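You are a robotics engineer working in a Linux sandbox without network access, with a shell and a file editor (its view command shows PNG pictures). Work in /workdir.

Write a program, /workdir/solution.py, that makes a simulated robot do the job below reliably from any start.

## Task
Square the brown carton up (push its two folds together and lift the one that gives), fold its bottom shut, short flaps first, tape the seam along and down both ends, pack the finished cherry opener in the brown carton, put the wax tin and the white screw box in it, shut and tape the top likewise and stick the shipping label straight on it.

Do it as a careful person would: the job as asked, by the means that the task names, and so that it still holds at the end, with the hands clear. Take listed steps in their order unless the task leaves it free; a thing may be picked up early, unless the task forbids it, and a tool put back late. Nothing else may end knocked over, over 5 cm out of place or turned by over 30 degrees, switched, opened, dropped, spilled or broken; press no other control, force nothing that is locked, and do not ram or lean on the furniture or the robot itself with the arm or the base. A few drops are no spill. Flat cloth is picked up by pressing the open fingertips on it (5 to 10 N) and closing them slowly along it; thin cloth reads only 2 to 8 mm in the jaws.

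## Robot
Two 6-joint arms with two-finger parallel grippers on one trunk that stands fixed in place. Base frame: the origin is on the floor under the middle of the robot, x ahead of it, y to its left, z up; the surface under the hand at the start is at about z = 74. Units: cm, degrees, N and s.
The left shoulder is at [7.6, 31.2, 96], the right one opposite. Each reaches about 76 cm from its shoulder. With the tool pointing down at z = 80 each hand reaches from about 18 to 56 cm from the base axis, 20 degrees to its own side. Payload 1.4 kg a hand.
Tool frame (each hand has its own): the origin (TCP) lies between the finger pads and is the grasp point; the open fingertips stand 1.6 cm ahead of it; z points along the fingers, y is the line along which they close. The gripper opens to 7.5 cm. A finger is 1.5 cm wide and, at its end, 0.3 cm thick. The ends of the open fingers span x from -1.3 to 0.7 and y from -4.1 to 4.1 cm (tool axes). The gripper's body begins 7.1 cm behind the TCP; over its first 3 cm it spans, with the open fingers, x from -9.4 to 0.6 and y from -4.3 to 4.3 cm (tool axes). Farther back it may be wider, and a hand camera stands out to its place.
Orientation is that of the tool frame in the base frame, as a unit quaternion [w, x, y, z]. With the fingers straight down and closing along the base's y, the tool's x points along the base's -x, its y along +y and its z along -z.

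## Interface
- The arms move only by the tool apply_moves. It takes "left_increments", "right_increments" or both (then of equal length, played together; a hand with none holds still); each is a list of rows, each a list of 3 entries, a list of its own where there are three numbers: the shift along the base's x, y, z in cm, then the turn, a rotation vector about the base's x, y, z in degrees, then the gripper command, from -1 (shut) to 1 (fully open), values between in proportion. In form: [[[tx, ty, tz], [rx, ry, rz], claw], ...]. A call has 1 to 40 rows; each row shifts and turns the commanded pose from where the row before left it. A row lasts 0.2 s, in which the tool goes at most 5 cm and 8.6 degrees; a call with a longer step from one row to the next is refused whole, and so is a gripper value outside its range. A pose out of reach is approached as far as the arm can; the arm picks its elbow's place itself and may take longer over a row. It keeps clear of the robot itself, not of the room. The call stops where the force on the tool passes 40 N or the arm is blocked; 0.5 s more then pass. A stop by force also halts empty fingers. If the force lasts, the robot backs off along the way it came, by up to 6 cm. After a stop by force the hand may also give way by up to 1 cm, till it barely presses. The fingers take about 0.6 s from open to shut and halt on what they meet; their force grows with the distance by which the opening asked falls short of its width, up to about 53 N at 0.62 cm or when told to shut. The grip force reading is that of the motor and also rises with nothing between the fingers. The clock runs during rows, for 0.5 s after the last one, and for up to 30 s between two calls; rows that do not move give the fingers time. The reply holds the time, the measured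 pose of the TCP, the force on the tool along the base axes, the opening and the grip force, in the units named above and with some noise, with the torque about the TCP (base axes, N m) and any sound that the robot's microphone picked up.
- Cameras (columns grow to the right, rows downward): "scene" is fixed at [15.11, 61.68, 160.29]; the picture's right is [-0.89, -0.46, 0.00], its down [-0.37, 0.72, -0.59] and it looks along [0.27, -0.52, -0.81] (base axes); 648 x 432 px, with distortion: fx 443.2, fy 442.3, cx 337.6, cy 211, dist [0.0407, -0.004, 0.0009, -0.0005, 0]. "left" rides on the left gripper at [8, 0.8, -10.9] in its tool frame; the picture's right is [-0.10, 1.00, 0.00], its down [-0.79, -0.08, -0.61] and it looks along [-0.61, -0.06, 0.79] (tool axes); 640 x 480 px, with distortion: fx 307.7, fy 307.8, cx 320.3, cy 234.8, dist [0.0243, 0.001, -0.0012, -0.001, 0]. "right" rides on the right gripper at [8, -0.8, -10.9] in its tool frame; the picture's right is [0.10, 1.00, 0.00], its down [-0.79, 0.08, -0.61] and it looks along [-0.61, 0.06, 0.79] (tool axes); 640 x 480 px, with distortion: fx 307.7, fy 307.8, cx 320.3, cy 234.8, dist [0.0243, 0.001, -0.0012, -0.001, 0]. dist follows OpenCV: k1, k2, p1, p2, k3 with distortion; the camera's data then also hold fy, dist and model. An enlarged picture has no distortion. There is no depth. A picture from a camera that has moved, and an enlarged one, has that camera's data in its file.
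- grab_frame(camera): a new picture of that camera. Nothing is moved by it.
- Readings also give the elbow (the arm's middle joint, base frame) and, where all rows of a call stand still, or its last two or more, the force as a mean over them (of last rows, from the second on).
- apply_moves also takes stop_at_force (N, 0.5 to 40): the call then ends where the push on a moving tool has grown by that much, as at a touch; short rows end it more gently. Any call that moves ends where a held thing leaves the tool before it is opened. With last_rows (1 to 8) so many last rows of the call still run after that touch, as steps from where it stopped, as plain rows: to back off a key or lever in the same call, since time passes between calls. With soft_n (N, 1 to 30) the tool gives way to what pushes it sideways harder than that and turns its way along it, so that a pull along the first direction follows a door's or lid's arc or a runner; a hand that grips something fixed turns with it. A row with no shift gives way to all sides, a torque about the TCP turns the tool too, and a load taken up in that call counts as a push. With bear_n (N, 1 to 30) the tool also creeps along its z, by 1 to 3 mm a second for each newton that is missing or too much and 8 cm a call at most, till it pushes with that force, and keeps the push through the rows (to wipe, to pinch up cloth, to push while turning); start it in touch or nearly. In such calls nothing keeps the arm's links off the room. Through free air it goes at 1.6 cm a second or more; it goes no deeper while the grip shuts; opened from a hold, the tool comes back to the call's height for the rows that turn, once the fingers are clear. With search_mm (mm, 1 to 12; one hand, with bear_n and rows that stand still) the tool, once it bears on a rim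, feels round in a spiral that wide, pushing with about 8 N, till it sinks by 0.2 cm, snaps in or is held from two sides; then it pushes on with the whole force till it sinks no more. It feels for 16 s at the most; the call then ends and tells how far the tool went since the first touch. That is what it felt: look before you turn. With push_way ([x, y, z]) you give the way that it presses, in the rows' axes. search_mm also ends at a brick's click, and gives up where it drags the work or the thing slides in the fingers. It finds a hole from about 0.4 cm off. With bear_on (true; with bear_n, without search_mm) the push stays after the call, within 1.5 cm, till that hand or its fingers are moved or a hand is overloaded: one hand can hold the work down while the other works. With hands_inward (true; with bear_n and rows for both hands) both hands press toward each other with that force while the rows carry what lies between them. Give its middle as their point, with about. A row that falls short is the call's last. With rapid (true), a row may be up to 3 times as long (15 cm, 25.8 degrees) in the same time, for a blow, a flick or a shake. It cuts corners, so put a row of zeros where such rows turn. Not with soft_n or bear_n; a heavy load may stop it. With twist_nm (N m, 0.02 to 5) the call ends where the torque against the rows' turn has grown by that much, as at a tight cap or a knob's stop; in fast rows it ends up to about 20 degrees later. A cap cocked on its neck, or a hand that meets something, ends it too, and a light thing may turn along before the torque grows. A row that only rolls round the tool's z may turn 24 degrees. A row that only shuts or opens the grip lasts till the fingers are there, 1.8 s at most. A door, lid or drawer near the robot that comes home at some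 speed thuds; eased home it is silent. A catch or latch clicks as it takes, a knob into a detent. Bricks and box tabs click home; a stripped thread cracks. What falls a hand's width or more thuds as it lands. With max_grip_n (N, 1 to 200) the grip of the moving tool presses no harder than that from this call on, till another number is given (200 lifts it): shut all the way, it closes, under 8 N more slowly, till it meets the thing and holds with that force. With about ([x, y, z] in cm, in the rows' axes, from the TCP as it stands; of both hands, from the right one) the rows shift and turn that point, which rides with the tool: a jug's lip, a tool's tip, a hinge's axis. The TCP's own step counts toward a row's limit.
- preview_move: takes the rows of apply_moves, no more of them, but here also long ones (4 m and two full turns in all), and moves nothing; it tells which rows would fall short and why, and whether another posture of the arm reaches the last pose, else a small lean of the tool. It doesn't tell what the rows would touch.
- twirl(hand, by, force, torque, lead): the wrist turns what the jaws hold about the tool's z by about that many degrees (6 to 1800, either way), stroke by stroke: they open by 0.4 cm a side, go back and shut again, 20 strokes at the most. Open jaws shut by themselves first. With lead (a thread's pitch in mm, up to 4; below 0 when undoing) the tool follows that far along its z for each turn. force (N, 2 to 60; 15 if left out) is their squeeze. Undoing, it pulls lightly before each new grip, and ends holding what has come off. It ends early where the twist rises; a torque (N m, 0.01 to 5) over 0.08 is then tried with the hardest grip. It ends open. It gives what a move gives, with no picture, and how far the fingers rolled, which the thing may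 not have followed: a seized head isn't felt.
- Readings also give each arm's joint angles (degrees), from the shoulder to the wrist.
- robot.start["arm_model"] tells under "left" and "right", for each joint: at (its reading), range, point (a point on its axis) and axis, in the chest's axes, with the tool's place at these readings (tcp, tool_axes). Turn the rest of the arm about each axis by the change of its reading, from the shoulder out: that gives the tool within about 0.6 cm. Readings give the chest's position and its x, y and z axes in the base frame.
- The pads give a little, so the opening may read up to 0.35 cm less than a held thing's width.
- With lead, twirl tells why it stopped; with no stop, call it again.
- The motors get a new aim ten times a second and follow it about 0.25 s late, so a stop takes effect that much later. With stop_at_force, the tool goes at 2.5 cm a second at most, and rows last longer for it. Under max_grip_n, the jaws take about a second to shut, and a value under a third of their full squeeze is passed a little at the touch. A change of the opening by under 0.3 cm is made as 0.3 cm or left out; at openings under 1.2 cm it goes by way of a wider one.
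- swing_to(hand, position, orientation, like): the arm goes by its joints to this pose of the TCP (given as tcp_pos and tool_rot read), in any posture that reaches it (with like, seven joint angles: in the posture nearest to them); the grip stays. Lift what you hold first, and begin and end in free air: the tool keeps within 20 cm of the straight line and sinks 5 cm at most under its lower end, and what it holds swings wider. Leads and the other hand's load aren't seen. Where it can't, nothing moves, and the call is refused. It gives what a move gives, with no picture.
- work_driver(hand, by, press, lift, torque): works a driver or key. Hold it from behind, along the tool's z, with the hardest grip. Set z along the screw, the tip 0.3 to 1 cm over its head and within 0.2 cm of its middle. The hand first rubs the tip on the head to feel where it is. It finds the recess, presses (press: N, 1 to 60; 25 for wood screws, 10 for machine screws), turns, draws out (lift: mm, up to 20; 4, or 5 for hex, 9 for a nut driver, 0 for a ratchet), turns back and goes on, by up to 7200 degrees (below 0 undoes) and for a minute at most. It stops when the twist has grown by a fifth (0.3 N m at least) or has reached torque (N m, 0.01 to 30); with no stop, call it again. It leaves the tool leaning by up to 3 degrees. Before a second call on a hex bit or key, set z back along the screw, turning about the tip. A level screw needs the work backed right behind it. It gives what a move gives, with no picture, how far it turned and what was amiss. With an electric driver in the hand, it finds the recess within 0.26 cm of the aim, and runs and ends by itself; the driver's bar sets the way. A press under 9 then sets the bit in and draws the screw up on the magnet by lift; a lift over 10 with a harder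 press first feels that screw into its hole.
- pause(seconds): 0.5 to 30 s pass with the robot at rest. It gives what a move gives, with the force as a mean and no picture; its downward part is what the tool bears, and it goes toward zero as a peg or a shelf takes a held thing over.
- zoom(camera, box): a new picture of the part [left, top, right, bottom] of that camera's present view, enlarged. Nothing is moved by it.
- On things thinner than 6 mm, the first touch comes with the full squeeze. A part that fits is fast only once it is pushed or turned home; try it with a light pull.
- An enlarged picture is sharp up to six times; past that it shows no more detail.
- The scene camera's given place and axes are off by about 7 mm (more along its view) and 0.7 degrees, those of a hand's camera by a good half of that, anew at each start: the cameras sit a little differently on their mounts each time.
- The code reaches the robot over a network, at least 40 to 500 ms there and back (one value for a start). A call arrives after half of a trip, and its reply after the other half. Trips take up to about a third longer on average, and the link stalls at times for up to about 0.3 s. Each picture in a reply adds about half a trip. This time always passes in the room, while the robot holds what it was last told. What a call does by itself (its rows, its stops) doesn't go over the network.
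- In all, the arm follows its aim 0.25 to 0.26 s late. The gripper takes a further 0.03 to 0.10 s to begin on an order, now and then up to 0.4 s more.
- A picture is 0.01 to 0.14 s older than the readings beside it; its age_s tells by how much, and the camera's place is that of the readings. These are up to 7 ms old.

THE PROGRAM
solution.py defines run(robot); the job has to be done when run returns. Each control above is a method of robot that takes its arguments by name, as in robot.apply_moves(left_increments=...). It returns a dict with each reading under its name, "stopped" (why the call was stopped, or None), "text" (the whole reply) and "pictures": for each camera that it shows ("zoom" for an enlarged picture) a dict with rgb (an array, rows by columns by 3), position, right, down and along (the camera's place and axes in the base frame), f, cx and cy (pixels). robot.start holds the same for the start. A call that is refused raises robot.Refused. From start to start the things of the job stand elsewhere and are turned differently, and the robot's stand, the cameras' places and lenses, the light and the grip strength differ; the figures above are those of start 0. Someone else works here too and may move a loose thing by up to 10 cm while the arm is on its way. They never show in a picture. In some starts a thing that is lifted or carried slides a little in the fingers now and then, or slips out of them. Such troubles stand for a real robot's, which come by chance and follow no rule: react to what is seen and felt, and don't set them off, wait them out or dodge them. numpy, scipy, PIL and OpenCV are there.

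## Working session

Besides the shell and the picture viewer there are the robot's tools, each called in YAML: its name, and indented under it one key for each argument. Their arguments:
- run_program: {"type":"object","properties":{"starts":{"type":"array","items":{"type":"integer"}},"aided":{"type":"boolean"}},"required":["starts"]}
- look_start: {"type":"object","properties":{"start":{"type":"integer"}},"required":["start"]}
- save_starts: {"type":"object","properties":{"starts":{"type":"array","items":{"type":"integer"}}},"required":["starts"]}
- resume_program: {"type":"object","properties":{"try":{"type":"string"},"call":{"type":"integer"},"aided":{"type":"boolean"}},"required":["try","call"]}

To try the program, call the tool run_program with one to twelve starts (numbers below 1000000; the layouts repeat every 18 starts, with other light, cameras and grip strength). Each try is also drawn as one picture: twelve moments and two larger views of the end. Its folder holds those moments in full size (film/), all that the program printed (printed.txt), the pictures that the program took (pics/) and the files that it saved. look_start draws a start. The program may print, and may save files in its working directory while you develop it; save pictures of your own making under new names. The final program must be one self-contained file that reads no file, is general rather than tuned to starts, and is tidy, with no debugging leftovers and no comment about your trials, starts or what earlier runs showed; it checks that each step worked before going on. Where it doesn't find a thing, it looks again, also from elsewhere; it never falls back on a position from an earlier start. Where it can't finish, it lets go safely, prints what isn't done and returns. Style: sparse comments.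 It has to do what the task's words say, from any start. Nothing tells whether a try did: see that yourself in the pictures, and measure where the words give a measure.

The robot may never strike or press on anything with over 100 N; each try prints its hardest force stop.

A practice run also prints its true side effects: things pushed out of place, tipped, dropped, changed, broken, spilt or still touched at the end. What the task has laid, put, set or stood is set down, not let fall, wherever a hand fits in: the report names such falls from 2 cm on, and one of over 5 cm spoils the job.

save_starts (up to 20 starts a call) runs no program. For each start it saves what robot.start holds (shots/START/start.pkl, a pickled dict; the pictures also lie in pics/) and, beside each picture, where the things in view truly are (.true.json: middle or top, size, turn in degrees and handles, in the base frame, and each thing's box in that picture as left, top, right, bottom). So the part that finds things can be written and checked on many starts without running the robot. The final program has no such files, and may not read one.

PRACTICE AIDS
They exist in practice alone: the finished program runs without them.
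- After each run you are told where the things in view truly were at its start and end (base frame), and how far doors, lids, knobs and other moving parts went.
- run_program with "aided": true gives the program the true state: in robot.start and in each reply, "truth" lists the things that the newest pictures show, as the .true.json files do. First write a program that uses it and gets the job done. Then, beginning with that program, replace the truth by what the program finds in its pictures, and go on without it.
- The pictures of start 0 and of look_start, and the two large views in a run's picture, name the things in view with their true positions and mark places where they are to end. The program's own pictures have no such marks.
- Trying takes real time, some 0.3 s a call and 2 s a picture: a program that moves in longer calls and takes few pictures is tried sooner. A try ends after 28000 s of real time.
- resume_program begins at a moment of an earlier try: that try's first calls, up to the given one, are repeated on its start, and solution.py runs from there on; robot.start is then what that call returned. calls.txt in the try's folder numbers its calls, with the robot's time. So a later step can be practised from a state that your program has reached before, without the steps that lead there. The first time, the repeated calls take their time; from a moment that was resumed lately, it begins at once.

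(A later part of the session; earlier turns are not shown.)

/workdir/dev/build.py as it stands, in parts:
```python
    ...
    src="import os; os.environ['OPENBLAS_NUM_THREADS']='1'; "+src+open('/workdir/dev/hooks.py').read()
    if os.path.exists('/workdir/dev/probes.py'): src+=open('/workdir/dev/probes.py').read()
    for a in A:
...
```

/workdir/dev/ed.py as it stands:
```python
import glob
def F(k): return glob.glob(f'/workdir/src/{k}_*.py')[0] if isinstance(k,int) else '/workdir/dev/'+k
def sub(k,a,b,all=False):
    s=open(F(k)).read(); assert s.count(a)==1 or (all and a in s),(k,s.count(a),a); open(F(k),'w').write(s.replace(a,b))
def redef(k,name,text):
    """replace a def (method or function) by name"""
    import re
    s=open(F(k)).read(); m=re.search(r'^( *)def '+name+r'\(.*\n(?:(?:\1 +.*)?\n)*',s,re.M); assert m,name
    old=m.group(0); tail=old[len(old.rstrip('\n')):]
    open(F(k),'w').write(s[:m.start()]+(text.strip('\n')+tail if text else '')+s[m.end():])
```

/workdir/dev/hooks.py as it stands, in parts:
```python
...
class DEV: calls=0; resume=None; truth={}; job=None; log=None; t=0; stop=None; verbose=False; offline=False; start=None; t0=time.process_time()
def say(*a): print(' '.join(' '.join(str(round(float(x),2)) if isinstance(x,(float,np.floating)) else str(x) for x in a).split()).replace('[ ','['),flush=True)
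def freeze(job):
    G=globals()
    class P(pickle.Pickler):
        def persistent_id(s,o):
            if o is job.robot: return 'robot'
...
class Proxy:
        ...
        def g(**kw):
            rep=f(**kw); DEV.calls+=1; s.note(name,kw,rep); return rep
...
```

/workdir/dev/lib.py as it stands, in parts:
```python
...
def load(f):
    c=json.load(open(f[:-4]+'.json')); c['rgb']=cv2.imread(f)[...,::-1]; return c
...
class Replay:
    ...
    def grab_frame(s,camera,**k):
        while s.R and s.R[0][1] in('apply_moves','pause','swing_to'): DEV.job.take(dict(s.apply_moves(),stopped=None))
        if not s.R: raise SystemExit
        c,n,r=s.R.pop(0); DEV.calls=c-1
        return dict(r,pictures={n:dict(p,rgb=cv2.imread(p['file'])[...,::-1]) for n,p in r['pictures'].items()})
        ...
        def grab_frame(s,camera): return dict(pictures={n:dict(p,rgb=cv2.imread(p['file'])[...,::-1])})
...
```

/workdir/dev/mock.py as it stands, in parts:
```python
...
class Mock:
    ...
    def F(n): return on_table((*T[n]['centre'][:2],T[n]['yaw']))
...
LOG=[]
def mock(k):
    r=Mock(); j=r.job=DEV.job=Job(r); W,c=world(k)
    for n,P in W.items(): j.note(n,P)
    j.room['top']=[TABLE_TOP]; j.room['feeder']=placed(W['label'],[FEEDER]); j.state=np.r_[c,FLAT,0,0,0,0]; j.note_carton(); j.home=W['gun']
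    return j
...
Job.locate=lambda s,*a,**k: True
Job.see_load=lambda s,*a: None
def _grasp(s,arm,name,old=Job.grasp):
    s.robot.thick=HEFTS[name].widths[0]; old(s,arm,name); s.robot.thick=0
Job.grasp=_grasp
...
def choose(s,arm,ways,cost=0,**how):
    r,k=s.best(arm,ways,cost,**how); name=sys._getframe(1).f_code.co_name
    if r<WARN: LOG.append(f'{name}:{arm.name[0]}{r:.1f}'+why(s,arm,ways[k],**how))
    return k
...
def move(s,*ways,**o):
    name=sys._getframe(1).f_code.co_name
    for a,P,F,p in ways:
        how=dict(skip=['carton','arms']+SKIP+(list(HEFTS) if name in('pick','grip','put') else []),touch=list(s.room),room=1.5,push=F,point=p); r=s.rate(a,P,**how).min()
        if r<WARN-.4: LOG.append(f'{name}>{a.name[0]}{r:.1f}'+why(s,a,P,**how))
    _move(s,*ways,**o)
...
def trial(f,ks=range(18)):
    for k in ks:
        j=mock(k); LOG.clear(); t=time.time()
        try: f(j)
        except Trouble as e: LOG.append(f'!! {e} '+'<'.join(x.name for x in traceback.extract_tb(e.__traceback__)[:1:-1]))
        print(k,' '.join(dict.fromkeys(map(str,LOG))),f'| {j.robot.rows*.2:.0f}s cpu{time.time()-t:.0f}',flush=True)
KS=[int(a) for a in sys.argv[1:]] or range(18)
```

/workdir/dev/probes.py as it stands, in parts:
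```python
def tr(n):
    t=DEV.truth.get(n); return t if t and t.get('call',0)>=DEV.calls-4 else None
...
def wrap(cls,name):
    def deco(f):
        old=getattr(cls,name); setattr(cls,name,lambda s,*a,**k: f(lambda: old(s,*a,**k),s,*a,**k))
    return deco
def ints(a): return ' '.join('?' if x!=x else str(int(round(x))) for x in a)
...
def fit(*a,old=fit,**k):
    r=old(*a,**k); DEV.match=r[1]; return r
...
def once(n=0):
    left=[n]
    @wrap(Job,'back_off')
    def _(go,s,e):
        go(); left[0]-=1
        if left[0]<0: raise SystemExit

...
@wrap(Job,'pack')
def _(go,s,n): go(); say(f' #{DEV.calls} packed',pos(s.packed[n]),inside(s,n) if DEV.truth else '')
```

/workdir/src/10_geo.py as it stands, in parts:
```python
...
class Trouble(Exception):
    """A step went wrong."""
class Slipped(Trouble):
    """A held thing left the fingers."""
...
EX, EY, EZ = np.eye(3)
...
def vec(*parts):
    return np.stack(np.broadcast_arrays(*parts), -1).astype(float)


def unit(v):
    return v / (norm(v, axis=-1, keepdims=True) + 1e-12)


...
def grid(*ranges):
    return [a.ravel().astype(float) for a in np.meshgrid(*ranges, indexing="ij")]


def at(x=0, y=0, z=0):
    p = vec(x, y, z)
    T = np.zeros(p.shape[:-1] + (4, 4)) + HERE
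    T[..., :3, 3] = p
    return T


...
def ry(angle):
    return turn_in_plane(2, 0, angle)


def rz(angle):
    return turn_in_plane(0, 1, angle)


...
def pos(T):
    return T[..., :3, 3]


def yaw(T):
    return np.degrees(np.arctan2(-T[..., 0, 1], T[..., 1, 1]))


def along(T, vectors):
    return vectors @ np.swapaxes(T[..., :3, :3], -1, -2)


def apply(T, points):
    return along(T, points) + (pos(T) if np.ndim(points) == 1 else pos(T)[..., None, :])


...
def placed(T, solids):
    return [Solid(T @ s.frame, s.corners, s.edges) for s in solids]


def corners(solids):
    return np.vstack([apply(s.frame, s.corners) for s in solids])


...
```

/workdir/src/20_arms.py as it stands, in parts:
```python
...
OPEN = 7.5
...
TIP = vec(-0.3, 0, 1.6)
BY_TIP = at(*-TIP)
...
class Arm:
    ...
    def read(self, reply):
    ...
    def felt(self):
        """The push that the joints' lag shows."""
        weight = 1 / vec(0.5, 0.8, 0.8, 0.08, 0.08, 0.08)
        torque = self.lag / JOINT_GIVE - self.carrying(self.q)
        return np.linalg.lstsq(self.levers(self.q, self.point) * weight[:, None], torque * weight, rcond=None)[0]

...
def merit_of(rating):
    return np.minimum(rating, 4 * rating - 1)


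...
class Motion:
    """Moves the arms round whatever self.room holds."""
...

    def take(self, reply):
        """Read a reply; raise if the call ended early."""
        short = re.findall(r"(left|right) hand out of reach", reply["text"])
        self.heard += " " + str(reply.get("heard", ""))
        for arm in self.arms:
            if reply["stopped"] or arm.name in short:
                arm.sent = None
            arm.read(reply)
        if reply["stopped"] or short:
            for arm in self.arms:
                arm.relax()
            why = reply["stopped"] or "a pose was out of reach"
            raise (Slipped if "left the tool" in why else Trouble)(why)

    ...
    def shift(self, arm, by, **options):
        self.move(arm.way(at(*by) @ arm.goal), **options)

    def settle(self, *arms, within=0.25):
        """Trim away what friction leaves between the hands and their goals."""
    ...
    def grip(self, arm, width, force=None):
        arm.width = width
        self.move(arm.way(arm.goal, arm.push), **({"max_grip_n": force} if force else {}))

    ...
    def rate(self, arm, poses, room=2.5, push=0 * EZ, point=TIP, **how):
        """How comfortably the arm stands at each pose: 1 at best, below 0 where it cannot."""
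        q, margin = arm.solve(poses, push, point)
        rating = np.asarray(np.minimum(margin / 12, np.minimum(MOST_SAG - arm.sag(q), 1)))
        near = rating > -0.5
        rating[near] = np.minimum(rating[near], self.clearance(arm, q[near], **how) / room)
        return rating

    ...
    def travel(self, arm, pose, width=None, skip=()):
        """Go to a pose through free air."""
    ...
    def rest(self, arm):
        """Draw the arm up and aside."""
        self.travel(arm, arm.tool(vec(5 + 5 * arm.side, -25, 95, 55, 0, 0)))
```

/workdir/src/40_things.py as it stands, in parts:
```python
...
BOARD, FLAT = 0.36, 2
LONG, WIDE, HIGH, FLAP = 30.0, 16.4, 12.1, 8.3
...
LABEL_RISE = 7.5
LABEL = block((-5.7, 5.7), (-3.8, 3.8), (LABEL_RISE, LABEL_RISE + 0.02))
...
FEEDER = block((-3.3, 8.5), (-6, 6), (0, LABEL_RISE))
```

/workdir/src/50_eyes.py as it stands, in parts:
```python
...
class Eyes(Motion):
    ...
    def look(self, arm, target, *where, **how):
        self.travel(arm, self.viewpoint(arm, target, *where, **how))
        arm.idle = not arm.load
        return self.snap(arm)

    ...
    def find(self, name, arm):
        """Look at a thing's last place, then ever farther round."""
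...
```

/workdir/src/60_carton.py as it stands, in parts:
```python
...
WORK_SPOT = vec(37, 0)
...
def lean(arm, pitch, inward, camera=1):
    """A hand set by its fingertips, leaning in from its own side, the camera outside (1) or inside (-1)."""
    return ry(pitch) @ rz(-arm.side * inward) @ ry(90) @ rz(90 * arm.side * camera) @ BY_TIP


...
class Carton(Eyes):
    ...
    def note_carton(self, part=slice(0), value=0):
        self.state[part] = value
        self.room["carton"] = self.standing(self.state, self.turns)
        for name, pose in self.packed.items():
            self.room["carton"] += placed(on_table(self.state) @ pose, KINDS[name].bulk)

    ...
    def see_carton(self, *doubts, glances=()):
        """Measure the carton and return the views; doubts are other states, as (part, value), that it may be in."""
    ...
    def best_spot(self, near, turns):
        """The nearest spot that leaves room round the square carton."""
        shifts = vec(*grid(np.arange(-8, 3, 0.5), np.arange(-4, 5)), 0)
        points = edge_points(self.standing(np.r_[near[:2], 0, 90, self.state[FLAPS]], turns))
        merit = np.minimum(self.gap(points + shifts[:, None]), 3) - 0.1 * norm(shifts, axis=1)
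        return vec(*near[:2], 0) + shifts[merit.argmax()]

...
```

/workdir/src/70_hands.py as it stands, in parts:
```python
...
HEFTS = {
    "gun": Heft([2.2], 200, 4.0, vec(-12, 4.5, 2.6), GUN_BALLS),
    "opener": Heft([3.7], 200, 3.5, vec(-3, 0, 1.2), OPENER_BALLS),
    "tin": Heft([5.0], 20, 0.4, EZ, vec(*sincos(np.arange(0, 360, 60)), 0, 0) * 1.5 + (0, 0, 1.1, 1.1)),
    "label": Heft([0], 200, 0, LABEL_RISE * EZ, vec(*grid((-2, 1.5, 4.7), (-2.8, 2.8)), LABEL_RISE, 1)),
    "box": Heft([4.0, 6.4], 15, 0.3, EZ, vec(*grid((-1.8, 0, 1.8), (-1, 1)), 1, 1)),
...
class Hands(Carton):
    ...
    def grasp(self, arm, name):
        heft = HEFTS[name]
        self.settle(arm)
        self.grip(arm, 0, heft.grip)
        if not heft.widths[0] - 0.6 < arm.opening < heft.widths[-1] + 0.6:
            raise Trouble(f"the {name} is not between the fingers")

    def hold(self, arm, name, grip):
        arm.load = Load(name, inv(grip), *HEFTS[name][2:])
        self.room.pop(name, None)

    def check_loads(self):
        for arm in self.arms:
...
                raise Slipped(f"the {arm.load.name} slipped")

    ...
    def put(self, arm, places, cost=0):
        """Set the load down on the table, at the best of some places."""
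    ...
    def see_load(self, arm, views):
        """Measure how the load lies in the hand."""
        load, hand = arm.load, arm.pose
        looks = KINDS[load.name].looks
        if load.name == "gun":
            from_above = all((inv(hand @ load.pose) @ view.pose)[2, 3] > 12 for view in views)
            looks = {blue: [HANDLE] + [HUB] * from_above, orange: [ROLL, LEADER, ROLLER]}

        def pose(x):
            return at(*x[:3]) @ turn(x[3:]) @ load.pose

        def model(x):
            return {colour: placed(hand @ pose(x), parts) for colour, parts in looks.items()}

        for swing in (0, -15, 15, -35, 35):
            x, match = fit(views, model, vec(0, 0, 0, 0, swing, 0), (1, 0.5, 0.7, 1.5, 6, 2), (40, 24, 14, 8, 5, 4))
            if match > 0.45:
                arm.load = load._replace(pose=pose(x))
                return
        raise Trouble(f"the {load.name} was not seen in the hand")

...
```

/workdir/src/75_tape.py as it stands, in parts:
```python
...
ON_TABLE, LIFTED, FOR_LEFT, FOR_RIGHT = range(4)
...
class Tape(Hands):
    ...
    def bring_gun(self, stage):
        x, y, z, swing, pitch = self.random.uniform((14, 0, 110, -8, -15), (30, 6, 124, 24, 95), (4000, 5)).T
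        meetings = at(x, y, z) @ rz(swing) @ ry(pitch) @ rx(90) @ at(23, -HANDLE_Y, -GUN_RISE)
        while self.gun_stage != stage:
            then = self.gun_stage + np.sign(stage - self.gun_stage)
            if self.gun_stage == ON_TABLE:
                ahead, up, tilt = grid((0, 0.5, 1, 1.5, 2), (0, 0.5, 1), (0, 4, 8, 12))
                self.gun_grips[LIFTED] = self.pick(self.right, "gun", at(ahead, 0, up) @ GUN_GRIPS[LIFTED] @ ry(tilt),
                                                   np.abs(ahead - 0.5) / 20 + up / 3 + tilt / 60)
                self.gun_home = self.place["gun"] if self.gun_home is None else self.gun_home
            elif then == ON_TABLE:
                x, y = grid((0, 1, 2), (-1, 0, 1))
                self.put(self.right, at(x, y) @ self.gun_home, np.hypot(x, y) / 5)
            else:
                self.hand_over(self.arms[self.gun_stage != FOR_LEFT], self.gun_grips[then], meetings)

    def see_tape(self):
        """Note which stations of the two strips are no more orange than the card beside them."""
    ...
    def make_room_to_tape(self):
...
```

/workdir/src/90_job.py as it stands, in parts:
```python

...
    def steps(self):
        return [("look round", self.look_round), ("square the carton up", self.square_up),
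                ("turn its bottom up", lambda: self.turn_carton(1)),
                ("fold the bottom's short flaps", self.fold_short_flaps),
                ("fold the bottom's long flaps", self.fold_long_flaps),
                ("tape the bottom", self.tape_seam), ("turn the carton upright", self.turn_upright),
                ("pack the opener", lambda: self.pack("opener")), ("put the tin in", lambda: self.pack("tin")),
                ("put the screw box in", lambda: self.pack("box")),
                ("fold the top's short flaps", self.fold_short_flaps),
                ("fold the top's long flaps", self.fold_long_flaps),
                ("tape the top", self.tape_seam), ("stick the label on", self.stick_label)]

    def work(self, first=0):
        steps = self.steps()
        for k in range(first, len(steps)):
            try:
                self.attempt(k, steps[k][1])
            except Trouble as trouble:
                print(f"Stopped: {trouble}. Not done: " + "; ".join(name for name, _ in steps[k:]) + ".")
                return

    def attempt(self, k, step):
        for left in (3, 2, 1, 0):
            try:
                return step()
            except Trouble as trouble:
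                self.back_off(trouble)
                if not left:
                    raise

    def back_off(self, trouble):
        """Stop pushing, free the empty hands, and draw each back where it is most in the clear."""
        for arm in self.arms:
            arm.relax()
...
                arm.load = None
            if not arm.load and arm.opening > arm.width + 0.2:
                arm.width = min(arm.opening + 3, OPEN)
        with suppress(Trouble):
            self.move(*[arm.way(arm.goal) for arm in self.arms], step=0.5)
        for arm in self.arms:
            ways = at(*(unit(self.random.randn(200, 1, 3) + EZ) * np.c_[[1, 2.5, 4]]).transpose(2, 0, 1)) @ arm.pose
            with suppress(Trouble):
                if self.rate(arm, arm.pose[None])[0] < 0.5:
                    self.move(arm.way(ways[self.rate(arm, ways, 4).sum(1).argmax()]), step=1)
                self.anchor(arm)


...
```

View /workdir/dev/m.png

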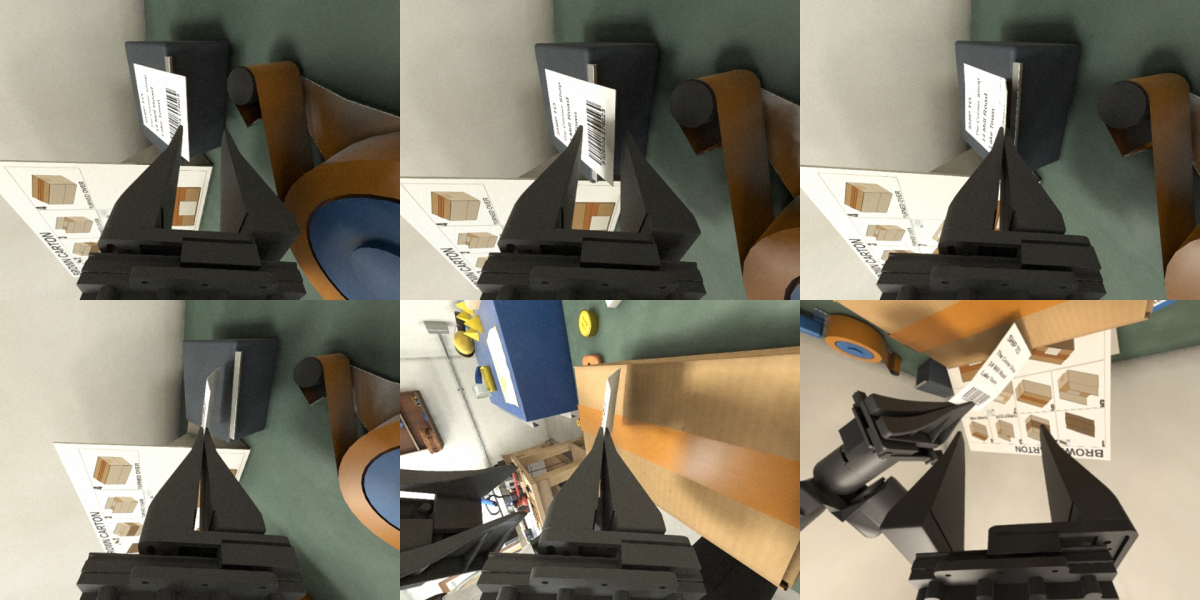

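```bash
cd /workdir && cat > src/85_label.py <<'E'


# ---------------------------------------------------------------- labelling

PINCHED, DROOP = -4.1, 12
LABEL_SPOT = at(WIDE / 4 + 0.1, 0, BOARD / 2 - LABEL_RISE) @ rz(90)


def label_grips(aside, askew, roll, pitch=0, droop=DROOP):
    return at(PINCHED, aside, LABEL_RISE) @ ry(-droop) @ rz(askew) @ ry(90 + pitch) @ rz(roll) @ BY_TIP


class Labelling(Packing):
    """The right hand pinches the label where it stands out of its feeder and lays it on; the left presses it down."""

    def label_ways(self, grips):
        """For each grip and slope, the way that sets the free edge on the carton and lowers the pinched end; and the slopes' costs."""
        slopes = np.arange(24, 70, 6)[:, None]
        now = slopes + (10 - slopes) * vec(0, 0, 0, 0.5, 1)
        bent = at(5.7, 0, LABEL_RISE + vec(5, 1.5, 0, 0, 0)) @ ry(now) @ at(PINCHED - 5.7) @ ry(slopes - now) @ at(-PINCHED, 0, -LABEL_RISE)
        return self.mouth @ LABEL_SPOT @ bent @ grips[..., None, None, :, :], slopes[:, 0] / 60

    def take_label(self, arm):
        place = self.find("label", arm)
        self.room["feeder"] = placed(place, [FEEDER])
        pinch = grid((-2, 0, 2), np.arange(-80, 41, 10), (-90, 90))
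        laying, cost = self.label_ways(label_grips(*pinch))
        merit = (merit_of(self.rate(arm, laying[:, :, ::4], 1, skip=("arms",), width=0, touch=("carton",)).min(2)) - cost).max(1)
        pitch = np.arange(5, 46, 5)[:, None]
        ways = place @ at([-4, 0]) @ label_grips(*pinch, pitch, 0).reshape(-1, 1, 4, 4)
        cost = np.abs(pinch[0]) / 10 + np.abs(pinch[1]) / 100 + (pitch / 45) ** 2 - merit
        k = self.choose(arm, ways, cost.ravel(), width=3, skip=("label", "arms"), touch=("feeder",), room=1.5)
        self.travel(arm, ways[k, 0], 3)
        self.settle(arm)
        self.move(arm.way(ways[k, 1]), step=0.7)
        self.grasp(arm, "label")
        self.hold(arm, "label", label_grips(*pinch)[k % len(merit)])
        self.move(arm.way(at(*along(place, vec([-1.5, -3], 0, [4, 11])).T) @ arm.goal), step=0.7)

    def presser_way(self, ys, ups, force=0):
        return self.left.way(self.mouth @ at(LABEL_SPOT[0, 3], ys, ups) @ lean(self.left, 90, 30), np.outer(force, -EZ))

    def lay_label(self, arm):
        ways, cost = self.label_ways(inv(arm.load.pose))
        k = self.choose(arm, ways, cost, skip=("arms",), touch=("carton",), room=1)
        self.travel(arm, ways[k, 0])
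        self.settle(arm)
        self.see_load(arm, [self.look(self.left, corners(placed(arm.pose @ arm.load.pose, [LABEL])), (22, 30), vec(0, 0.5, 1), 20)])
        way = self.label_ways(inv(arm.load.pose))[0][k]
        self.travel(self.left, self.presser_way(8, 4)[1][0], 4)
        self.move(arm.way(way[:2], point=apply(arm.load.pose, vec(5.7, 0, LABEL_RISE))), step=1)
        self.settle(*self.arms, within=0.2)
        self.move(arm.way(way[2:]), step=0.5)
        self.move(self.presser_way(4.2, [3, 0.5, 0.3], [0, 1, 8]), step=0.7)
        arm.load = None
        self.grip(arm, 1.5)
        self.shift(arm, along(self.mouth, vec(0, -8, 0.5)), step=0.7)
        self.shift(arm, along(self.mouth, vec(0, -4, 4)))
        self.move(self.presser_way(np.repeat([4.2, 2, -0.2, -2.4, -4.6], 4)[3:], ([2, 0.5, 0.3, 2] * 5)[3:], ([0, 1, 8, 0] * 5)[3:]), step=0.7)
        self.shift(self.left, 3 * EZ)

    def stick_label(self):
        if not self.right.load:
            self.see_carton()
            self.take_label(self.right)
        self.lay_label(self.right)
E
cat > dev/t2.py <<'E'
exec(open('/workdir/dev/mock.py').read())
@wrap(Job,'hold')
def _(go,s,a,n,G):
    go(); g=inv(s.place['label'])@a.goal; LOG.append(f'y{apply(g,TIP)[1]:.0f} askew {np.degrees(np.arctan2(g[1,2],g[0,2])):.0f} pitch {-np.degrees(np.arcsin(g[2,2])):.0f} cam {np.sign(g[2,1])}')
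@wrap(Job,'see_load')
def _(go,s,a,v): LOG.append(f'slope {np.degrees(np.arccos((a.goal@a.load.pose)[2,2])):.0f}')
def f(j):
    for a in j.arms: a.base=at(-1); a.idle=True
    j.sealed=True; j.turns=-1; j.state[3:]=90; j.note_carton(); j.note_carton(slice(3),j.best_spot(WORK_SPOT,-1)); j.make_room_to_tape(); LOG.clear(); LOG.append(ints(j.state[:3]))
    j.stick_label()
trial(f,KS)
E
dev/both dev/t2.py | cut -d'|' -f1
```

```text
0 42 -2 5 y-0 askew -40 pitch 5 cam 1.0 slope 42 
1 36 6 5 y2 askew -10 pitch 35 cam 1.0 slope 42 
2 42 2 0 y-0 askew -10 pitch 30 cam 1.0 slope 42 
3 40 0 5 take_label:r0.4(gun@0) take_label>r-0.1(label@0) settle>r-0.1(label@0) y-0 askew -60 pitch 30 cam 1.0 slope 54 
4 42 -2 5 y0 askew -30 pitch 30 cam 1.0 slope 42 
5 42 2 0 y0 askew 10 pitch 25 cam 1.0 slope 36 shift>r-0.9(joint@0 q4) !! the right hand cannot reach its way move<move<shift<lay_label<stick_label 
6 42 2 0 y2 askew -20 pitch 30 cam 1.0 slope 42 
7 41 4 0 y0 askew -30 pitch 30 cam 1.0 slope 42 
8 38 6 5 y0 askew -0 pitch 35 cam 1.0 slope 42 
9 42 2 0 y-0 askew -20 pitch 30 cam 1.0 slope 42 
10 42 -4 5 y0 askew -20 pitch 35 cam 1.0 slope 42 shift>l-0.4(joint@0 q3) 
11 42 2 0 y0 askew 0 pitch 35 cam 1.0 slope 42 
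12 42 2 0 y2 askew -10 pitch 30 cam 1.0 slope 42 
13 42 -2 5 y0 askew -30 pitch 30 cam 1.0 slope 42 
14 42 2 0 y2 askew -10 pitch 35 cam 1.0 slope 42 
15 42 2 0 take_label:r0.3(gun@0) y0 askew -40 pitch 45 cam 1.0 slope 42 
16 42 2 0 y-0 askew -40 pitch 30 cam 1.0 slope 42 
17 42 2 0 y0 askew -30 pitch 30 cam 1.0 slope 42 
```

```bash
cd /workdir && cat > /tmp/e.py <<'E'
exec(open('/workdir/dev/ed.py').read())
sub(85,'''        self.shift(arm, along(self.mouth, vec(0, -8, 0.5)), step=0.7)
        self.shift(arm, along(self.mouth, vec(0, -4, 4)))
''','''        back = -unit(arm.goal[:3, 2] * (1, 1, 0) + EY)
        self.move(arm.way(at(*vec(5 * back, 8 * back + 4 * EZ)) @ arm.goal), step=0.7)
''')
E
python3 /tmp/e.py; cat > dev/x2.py <<'E'
once()
_t=Motion.take
def take(s,rep):
    _t(s,rep)
    if not any(f.name=='lay_label' for f in traceback.extract_stack()): return
    s.robot.grab_frame(camera='scene'); s.robot.grab_frame(camera='right'); t=tr('shipping label'); M=inv(s.mouth)
    say(f'#{DEV.calls}',*[x for a in s.arms for x in (a.name[0],apply(M@a.pose,TIP),ints(a.felt()))],*((apply(M@s.G,vec(*t['centre'])),t['yaw']-s.state[2],t['tilt'],t['foot_top_z']) if t else ()))
Motion.take=take
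E
python3 dev/build.py x2.py from=75:14:13
```

```text
resume 075_start14 call 516
1917 lines
```

resume_program:
  try: "075_start14"
  call: 516
  aided: true

```text
start 14: the program ran to its end; ended at 1071 s after 51 calls; force stops 0; side effects: none; picture: runs/081_start14/film.png
truly, at the start (base frame, cm): brown carton middle [35.8, 0.5, 74.2], turned -96.0 degrees; finished cherry opener middle [40.0, 30.8, 76.0], turned 174.0 degrees; brown carton inside top [30.3, 1.1, 82.6], turned -96.0 degrees; wax tin middle [60.0, 28.8, 75.1], turned -141.0 degrees; white screw box middle [63.5, 18.6, 75.0], turned 111.0 degrees; shipping label middle [63.3, -39.1, 81.5], turned -77.0 degrees; brown carton back wall middle [34.0, -15.9, 75.1], turned to 178.0 degrees (shut 90.0, open 0.0); brown carton back bottom flap middle [23.8, -14.8, 75.1], turned to 0.0 degrees (shut 90.0, open 0.0); brown carton front bottom flap middle [25.6, 1.6, 74.2], turned to 0.0 degrees (shut 90.0, open 0.0); brown carton back top flap middle [44.1, -17.0, 75.1], turned to 0.0 degrees (shut 90.0, open 0.0); brown carton left wall middle [36.5, 7.2, 74.9], turned to 2.0 degrees (shut 90.0, open 0.0); brown carton front top flap middle [46.0, -0.6, 74.2], turned to 0.0 degrees (shut 90.0, open 0.0); brown carton left bottom flap middle [26.7, 8.3, 74.9], turned to 0.0 degrees (shut 90.0, open 0.0); brown carton left top flap middle [46.3, 6.1, 74.9], turned to 0.0 degrees (shut 90.0, open 0.0); wax rag middle [53.5, 59.3, 90.1], its own corners [[42.7, 69.8, 90.1], [42.8, 49.1, 90.1], [63.7, 49.1, 90.1], [63.6, 69.9, 90.1]], 100% lying open; blue tape gun middle [40.4, -42.6, 76.9], turned 10.0 degrees
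truly, at the end (base frame, cm): brown carton middle [50.6, 2.5, 80.2], turned -93.0 degrees; finished cherry opener middle [40.0, 30.8, 76.0], turned 174.0 degrees; wax tin middle [60.0, 28.8, 75.1], turned -141.0 degrees; white screw box middle [63.5, 18.6, 75.0], turned 111.0 degrees; shipping label middle [46.3, 2.8, 86.5], turned -5.0 degrees; brown carton front top flap middle [46.4, 2.7, 86.3], turned to 90.6 degrees (shut 90.0, open 0.0); brown carton right top flap middle [41.6, -8.1, 85.5], turned to 95.4 degrees (shut 90.0, open 0.0); brown carton back top flap middle [37.9, 3.0, 86.3], turned to 90.2 degrees (shut 90.0, open 0.0); brown carton right wall middle [41.4, -12.3, 80.2], turned to 89.4 degrees (shut 90.0, open 0.0); brown carton left top flap middle [42.8, 13.9, 85.5], turned to 96.3 degrees (shut 90.0, open 0.0); brown carton back wall middle [33.7, 3.2, 80.3], turned to 90.6 degrees (shut 90.0, open 0.0); brown carton right bottom flap middle [41.6, -8.1, 74.8], turned to 92.9 degrees (shut 90.0, open 0.0); brown carton left wall middle [42.9, 18.0, 80.2], turned to 89.4 degrees (shut 90.0, open 0.0); leaflet middle [70.1, -8.3, 87.3], turned -90.0 degrees; blue tape gun middle [40.1, -41.9, 76.9], turned 10.0 degrees; label feeder middle [65.9, -38.5, 77.7], turned -77.0 degrees
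truly, parts that move: brown carton back wall turns from 90 (shut) to 0 (open) degrees: 178 at the start, 90.6 to 178 on the way, 90.6 at the end; brown carton back bottom flap turns from 90 (shut) to 0 (open) degrees: 0 at the start, 0 to 0 on the way, 0 at the end; brown carton front bottom flap turns from 90 (shut) to 0 (open) degrees: 0 at the start, 0 to 0 on the way, 0 at the end; brown carton back top flap turns from 90 (shut) to 0 (open) degrees: 0 at the start, 0 to 90.3 on the way, 90.2 at the end; brown carton left wall turns from 90 (shut) to 0 (open) degrees: 2 at the start, 2 to 89.4 on the way, 89.4 at the end; brown carton front top flap turns from 90 (shut) to 0 (open) degrees: 0 at the start, 0 to 90.6 on the way, 90.6 at the end; brown carton left bottom flap turns from 90 (shut) to 0 (open) degrees: 0 at the start, 0 to 0 on the way, 0 at the end; brown carton left top flap turns from 90 (shut) to 0 (open) degrees: 0 at the start, 0 to 96.9 on the way, 96.3 at the end
```

```bash
cd /workdir && dev/pr
```

```text
--- 081_start14
== 13 stick the label on #516 t1009 cpu0
#520 see k-1 [42.4 4.2 -0.8] 89 90 90 90 90 d [0.1 -0. 0.1] m0.98/1 | e [0.2 0.3 0.1] 89 91 97 90 95 tilt 90
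#522 locate label 0.4,-0.0,0
#530 l [-7.2 17.3 17.9] -1 1 1 r [2.1 -1.6 11.9] 0 0 0 [4. 0.9 8.7] -11.23 43 [91.3, 99.2]
#533 l [1.5 5.4 16.7] 0 0 0 r [2.1 -1.7 11.9] 0 0 0 [4. 0.9 8.8] -11.23 43 [91.3, 99.2]
#534 load r [0. -0.5 0.1] [0.6 -1.4 0.8] m1.02
#537 l [4.2 7.8 4.2] 0 0 0 r [2.1 -1.7 11.9] 0 0 0 [4. 0.9 8.8] -11.23 44 [91.3, 99.2]
#540 l [4.2 7.8 4.2] 0 0 0 r [2.2 -1.2 8.9] -1 -1 1 [3.8 1.5 5.8] -9.23 43 [88.4, 96.2]
#543 l [4.1 7.8 4. ] 0 0 0 r [2.1 -1.3 8.7] -1 -1 1 [3.6 1.5 5.6] -8.23 44 [88.1, 96.1]
#546 l [4.2 8.1 3.9] 0 0 0 r [2.1 -1.3 8.7] -1 -2 1 [3.6 1.5 5.6] -8.23 44 [88.1, 96.1]
#549 l [4.2 8.1 3.9] 0 0 0 r [2.1 -3.6 2.4] -1 -2 1 [3.9 0.2 1.6] -4.23 16 [86.4, 89.8]
#552 l [4.1 4.5 0.4] 0 -1 -9 r [2.1 -3.6 2.4] -1 -2 2 [3.9 0.2 1.6] -4.23 18 [86.4, 89.8]
#555 l [4.1 4.5 0.4] 0 -1 -9 r [2. -3.6 2.3] -1 -2 2 [3.9 0.1 1.3] -4.23 14 [86.4, 89.1]
#558 l [4.1 4.5 0.4] 0 -1 -9 r [-0.2 -11.6 6. ] -1 -1 1 [3.9 -0.1 0. ] -4.23 1 [86.4, 86.6]
#561 l [4.5 -2.2 1.5] 0 0 -1 r [-0.2 -11.6 6. ] -1 -1 1 [3.9 -0.1 0. ] -4.23 1 [86.4, 86.5]
#564 l [4.5 -4.5 1.8] 0 0 0 r [-0.2 -11.6 6. ] -1 -1 1 [3.9 -0.1 0. ] -4.23 1 [86.4, 86.5]
#567 l [4.6 -4.2 4.7] 0 0 0 r [-0.2 -11.6 6. ] -1 -1 1 [3.9 -0.1 0. ] -4.23 1 [86.4, 86.5]
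== end #567 t1071 cpu1
```

```bash
cd /workdir && cat > /tmp/e.py <<'E'
exec(open('/workdir/dev/ed.py').read())
redef(85,'presser_way','''
    def presser_poses(self, ys, ups):
        return self.mouth @ at(LABEL_SPOT[0, 3], ys, ups) @ lean(self.left, 90, 30)

    def press_label(self, y):
        self.move(self.left.way(self.presser_poses(y, [2.5, 0.5, 0.3]), np.outer([0, 1, 8], -EZ)), step=0.8)
''')
sub(85,"self.presser_way(8, 4)[1][0]","self.presser_poses(8, 4)")
sub(85,"self.move(self.presser_way(4.2, [3, 0.5, 0.3], [0, 1, 8]), step=0.7)\n        arm.load = None","self.press_label(4.2)")
sub(85,"        self.move(arm.way(way[2:]), step=0.5)","        arm.load = None\n        self.move(arm.way(way[2:]), step=0.5)")
s=open(F(85)).read(); i=s.index("        self.move(self.presser_way(np.repeat")
open(F(85),'w').write(s[:i]+'''        self.shift(self.left, 3 * EZ)

    def see_label(self):
        """Whether the label lies straight on the carton's top."""
        spot = self.mouth @ LABEL_SPOT
        view = self.look(self.right, corners(placed(spot, [LABEL])), (22, 32), skip=("carton",))
        x, match = fit([view], lambda x: {white: placed(spot @ at(*x[:2]) @ rz(x[2]), [LABEL])}, (0, 0, 0), (2, 2, 10), (40, 24, 12, 6, 4))
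        return match > 0.5 and abs(x[2]) < 10

    def stick_label(self):
        self.see_carton()
        if "label" in self.room or not (self.right.load or self.see_label()):
            self.take_label(self.right)
        if self.right.load:
            self.lay_label(self.right)
        self.travel(self.left, self.presser_poses(4.2, 3.3), 4)
        for y in np.linspace(4.2, -4.6, 5):
            self.press_label(y)
            self.shift(self.left, 2.5 * EZ)
        self.rest(self.left)
        if not self.see_label():
            raise Trouble("the label is not straight on the carton")
''')
sub(70,'raise Trouble(f"the {load.name} was not seen in the hand")','raise Slipped(f"the {load.name} was not seen in the hand")')
redef(70,'check_loads','''
    def take(self, reply):
        super().take(reply)
        for arm in self.arms:
            if self.has_lost(arm):
                raise Slipped(f"the {arm.load.name} slipped")

    @staticmethod
    def has_lost(arm):
        return arm.load and arm.opening < HEFTS[arm.load.name].widths[0] - 0.8
''')
redef(90,'work','''
    def work(self, first=0):
        steps = self.steps()
        for k in range(first, len(steps)):
            try:
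                self.attempt(k, steps[k][1])
            except self.troubles as trouble:
                print(f"Stopped: {trouble}. Not done: " + "; ".join(name for name, _ in steps[k:]) + ".")
                break
        self.clear_hands()

    def clear_hands(self):
        """Set down whatever is still held and draw both arms away."""
        for arm in self.arms:
            if arm.load:
                name = arm.load.name
                spots = at(*grid(*[np.arange(-12, 13, 3)] * 2))
                with suppress(*self.troubles):
                    if name == "gun":
                        self.bring_gun(ON_TABLE)
                    else:
                        self.put(arm, spots @ self.place[name], norm(pos(spots), axis=1) / 20)
        for arm in self.arms * 2:
            with suppress(*self.troubles):
                self.rest(arm)
''')
sub(90,"            except Trouble as trouble:\n                self.back_off","            except self.troubles as trouble:\n                self.back_off")
sub(90,"class Job(Labelling):\n","""class Job(Labelling):
    @property
    def troubles(self):
        return Trouble, self.robot.Refused

""")
sub(90,"""            if arm.load and arm.opening < HEFTS[arm.load.name].widths[0] - 0.8:
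                arm.load = None
            if not arm.load and arm.opening > arm.width + 0.2:
                arm.width = min(arm.opening + 3, OPEN)
        with suppress(Trouble):""","""            if self.has_lost(arm) or isinstance(trouble, Slipped) and arm.opening < 0.5:
                arm.load = None
            if not arm.load:
                arm.width = min(arm.opening + 2, OPEN)
        with suppress(*self.troubles):""")
sub(90,"            with suppress(Trouble):\n                if self.rate","            with suppress(*self.troubles):\n                if self.rate")
sub(75,'''        if self.gun_stage == ON_TABLE:
            self.see_tape()''','''        if self.gun_stage == ON_TABLE:
            if "gun" not in self.room:
                self.find("gun", self.right)
            self.see_tape()''')
sub('mock.py',"Job.see_load=lambda s,*a: None","Job.see_load=lambda s,*a: None\nJob.see_label=lambda s: True\nMock.Refused=KeyError")
open(F('probes.py'),'a').write('''
@wrap(Job,'see_label')
def _(go,s):
    r=go(); t=tr('shipping label'); c=DEV.truth.get('brown carton'); say(f' #{DEV.calls} label',r,f'm{DEV.match:.2f}',*((apply(inv(s.mouth)@s.G,vec(*t['centre'])),t['yaw']-c['yaw']-90,t['tilt']) if t else ())); return r
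''')
sub('probes.py',"say(f' #{DEV.calls} packed',pos(s.packed[n]),","say(f' #{DEV.calls} packed',pos(s.packed[n]),round(yaw(s.packed[n])),")
E
python3 /tmp/e.py; echo "once(5)" > dev/x.py; python3 dev/build.py x.py
```

```text
1957 lines
```

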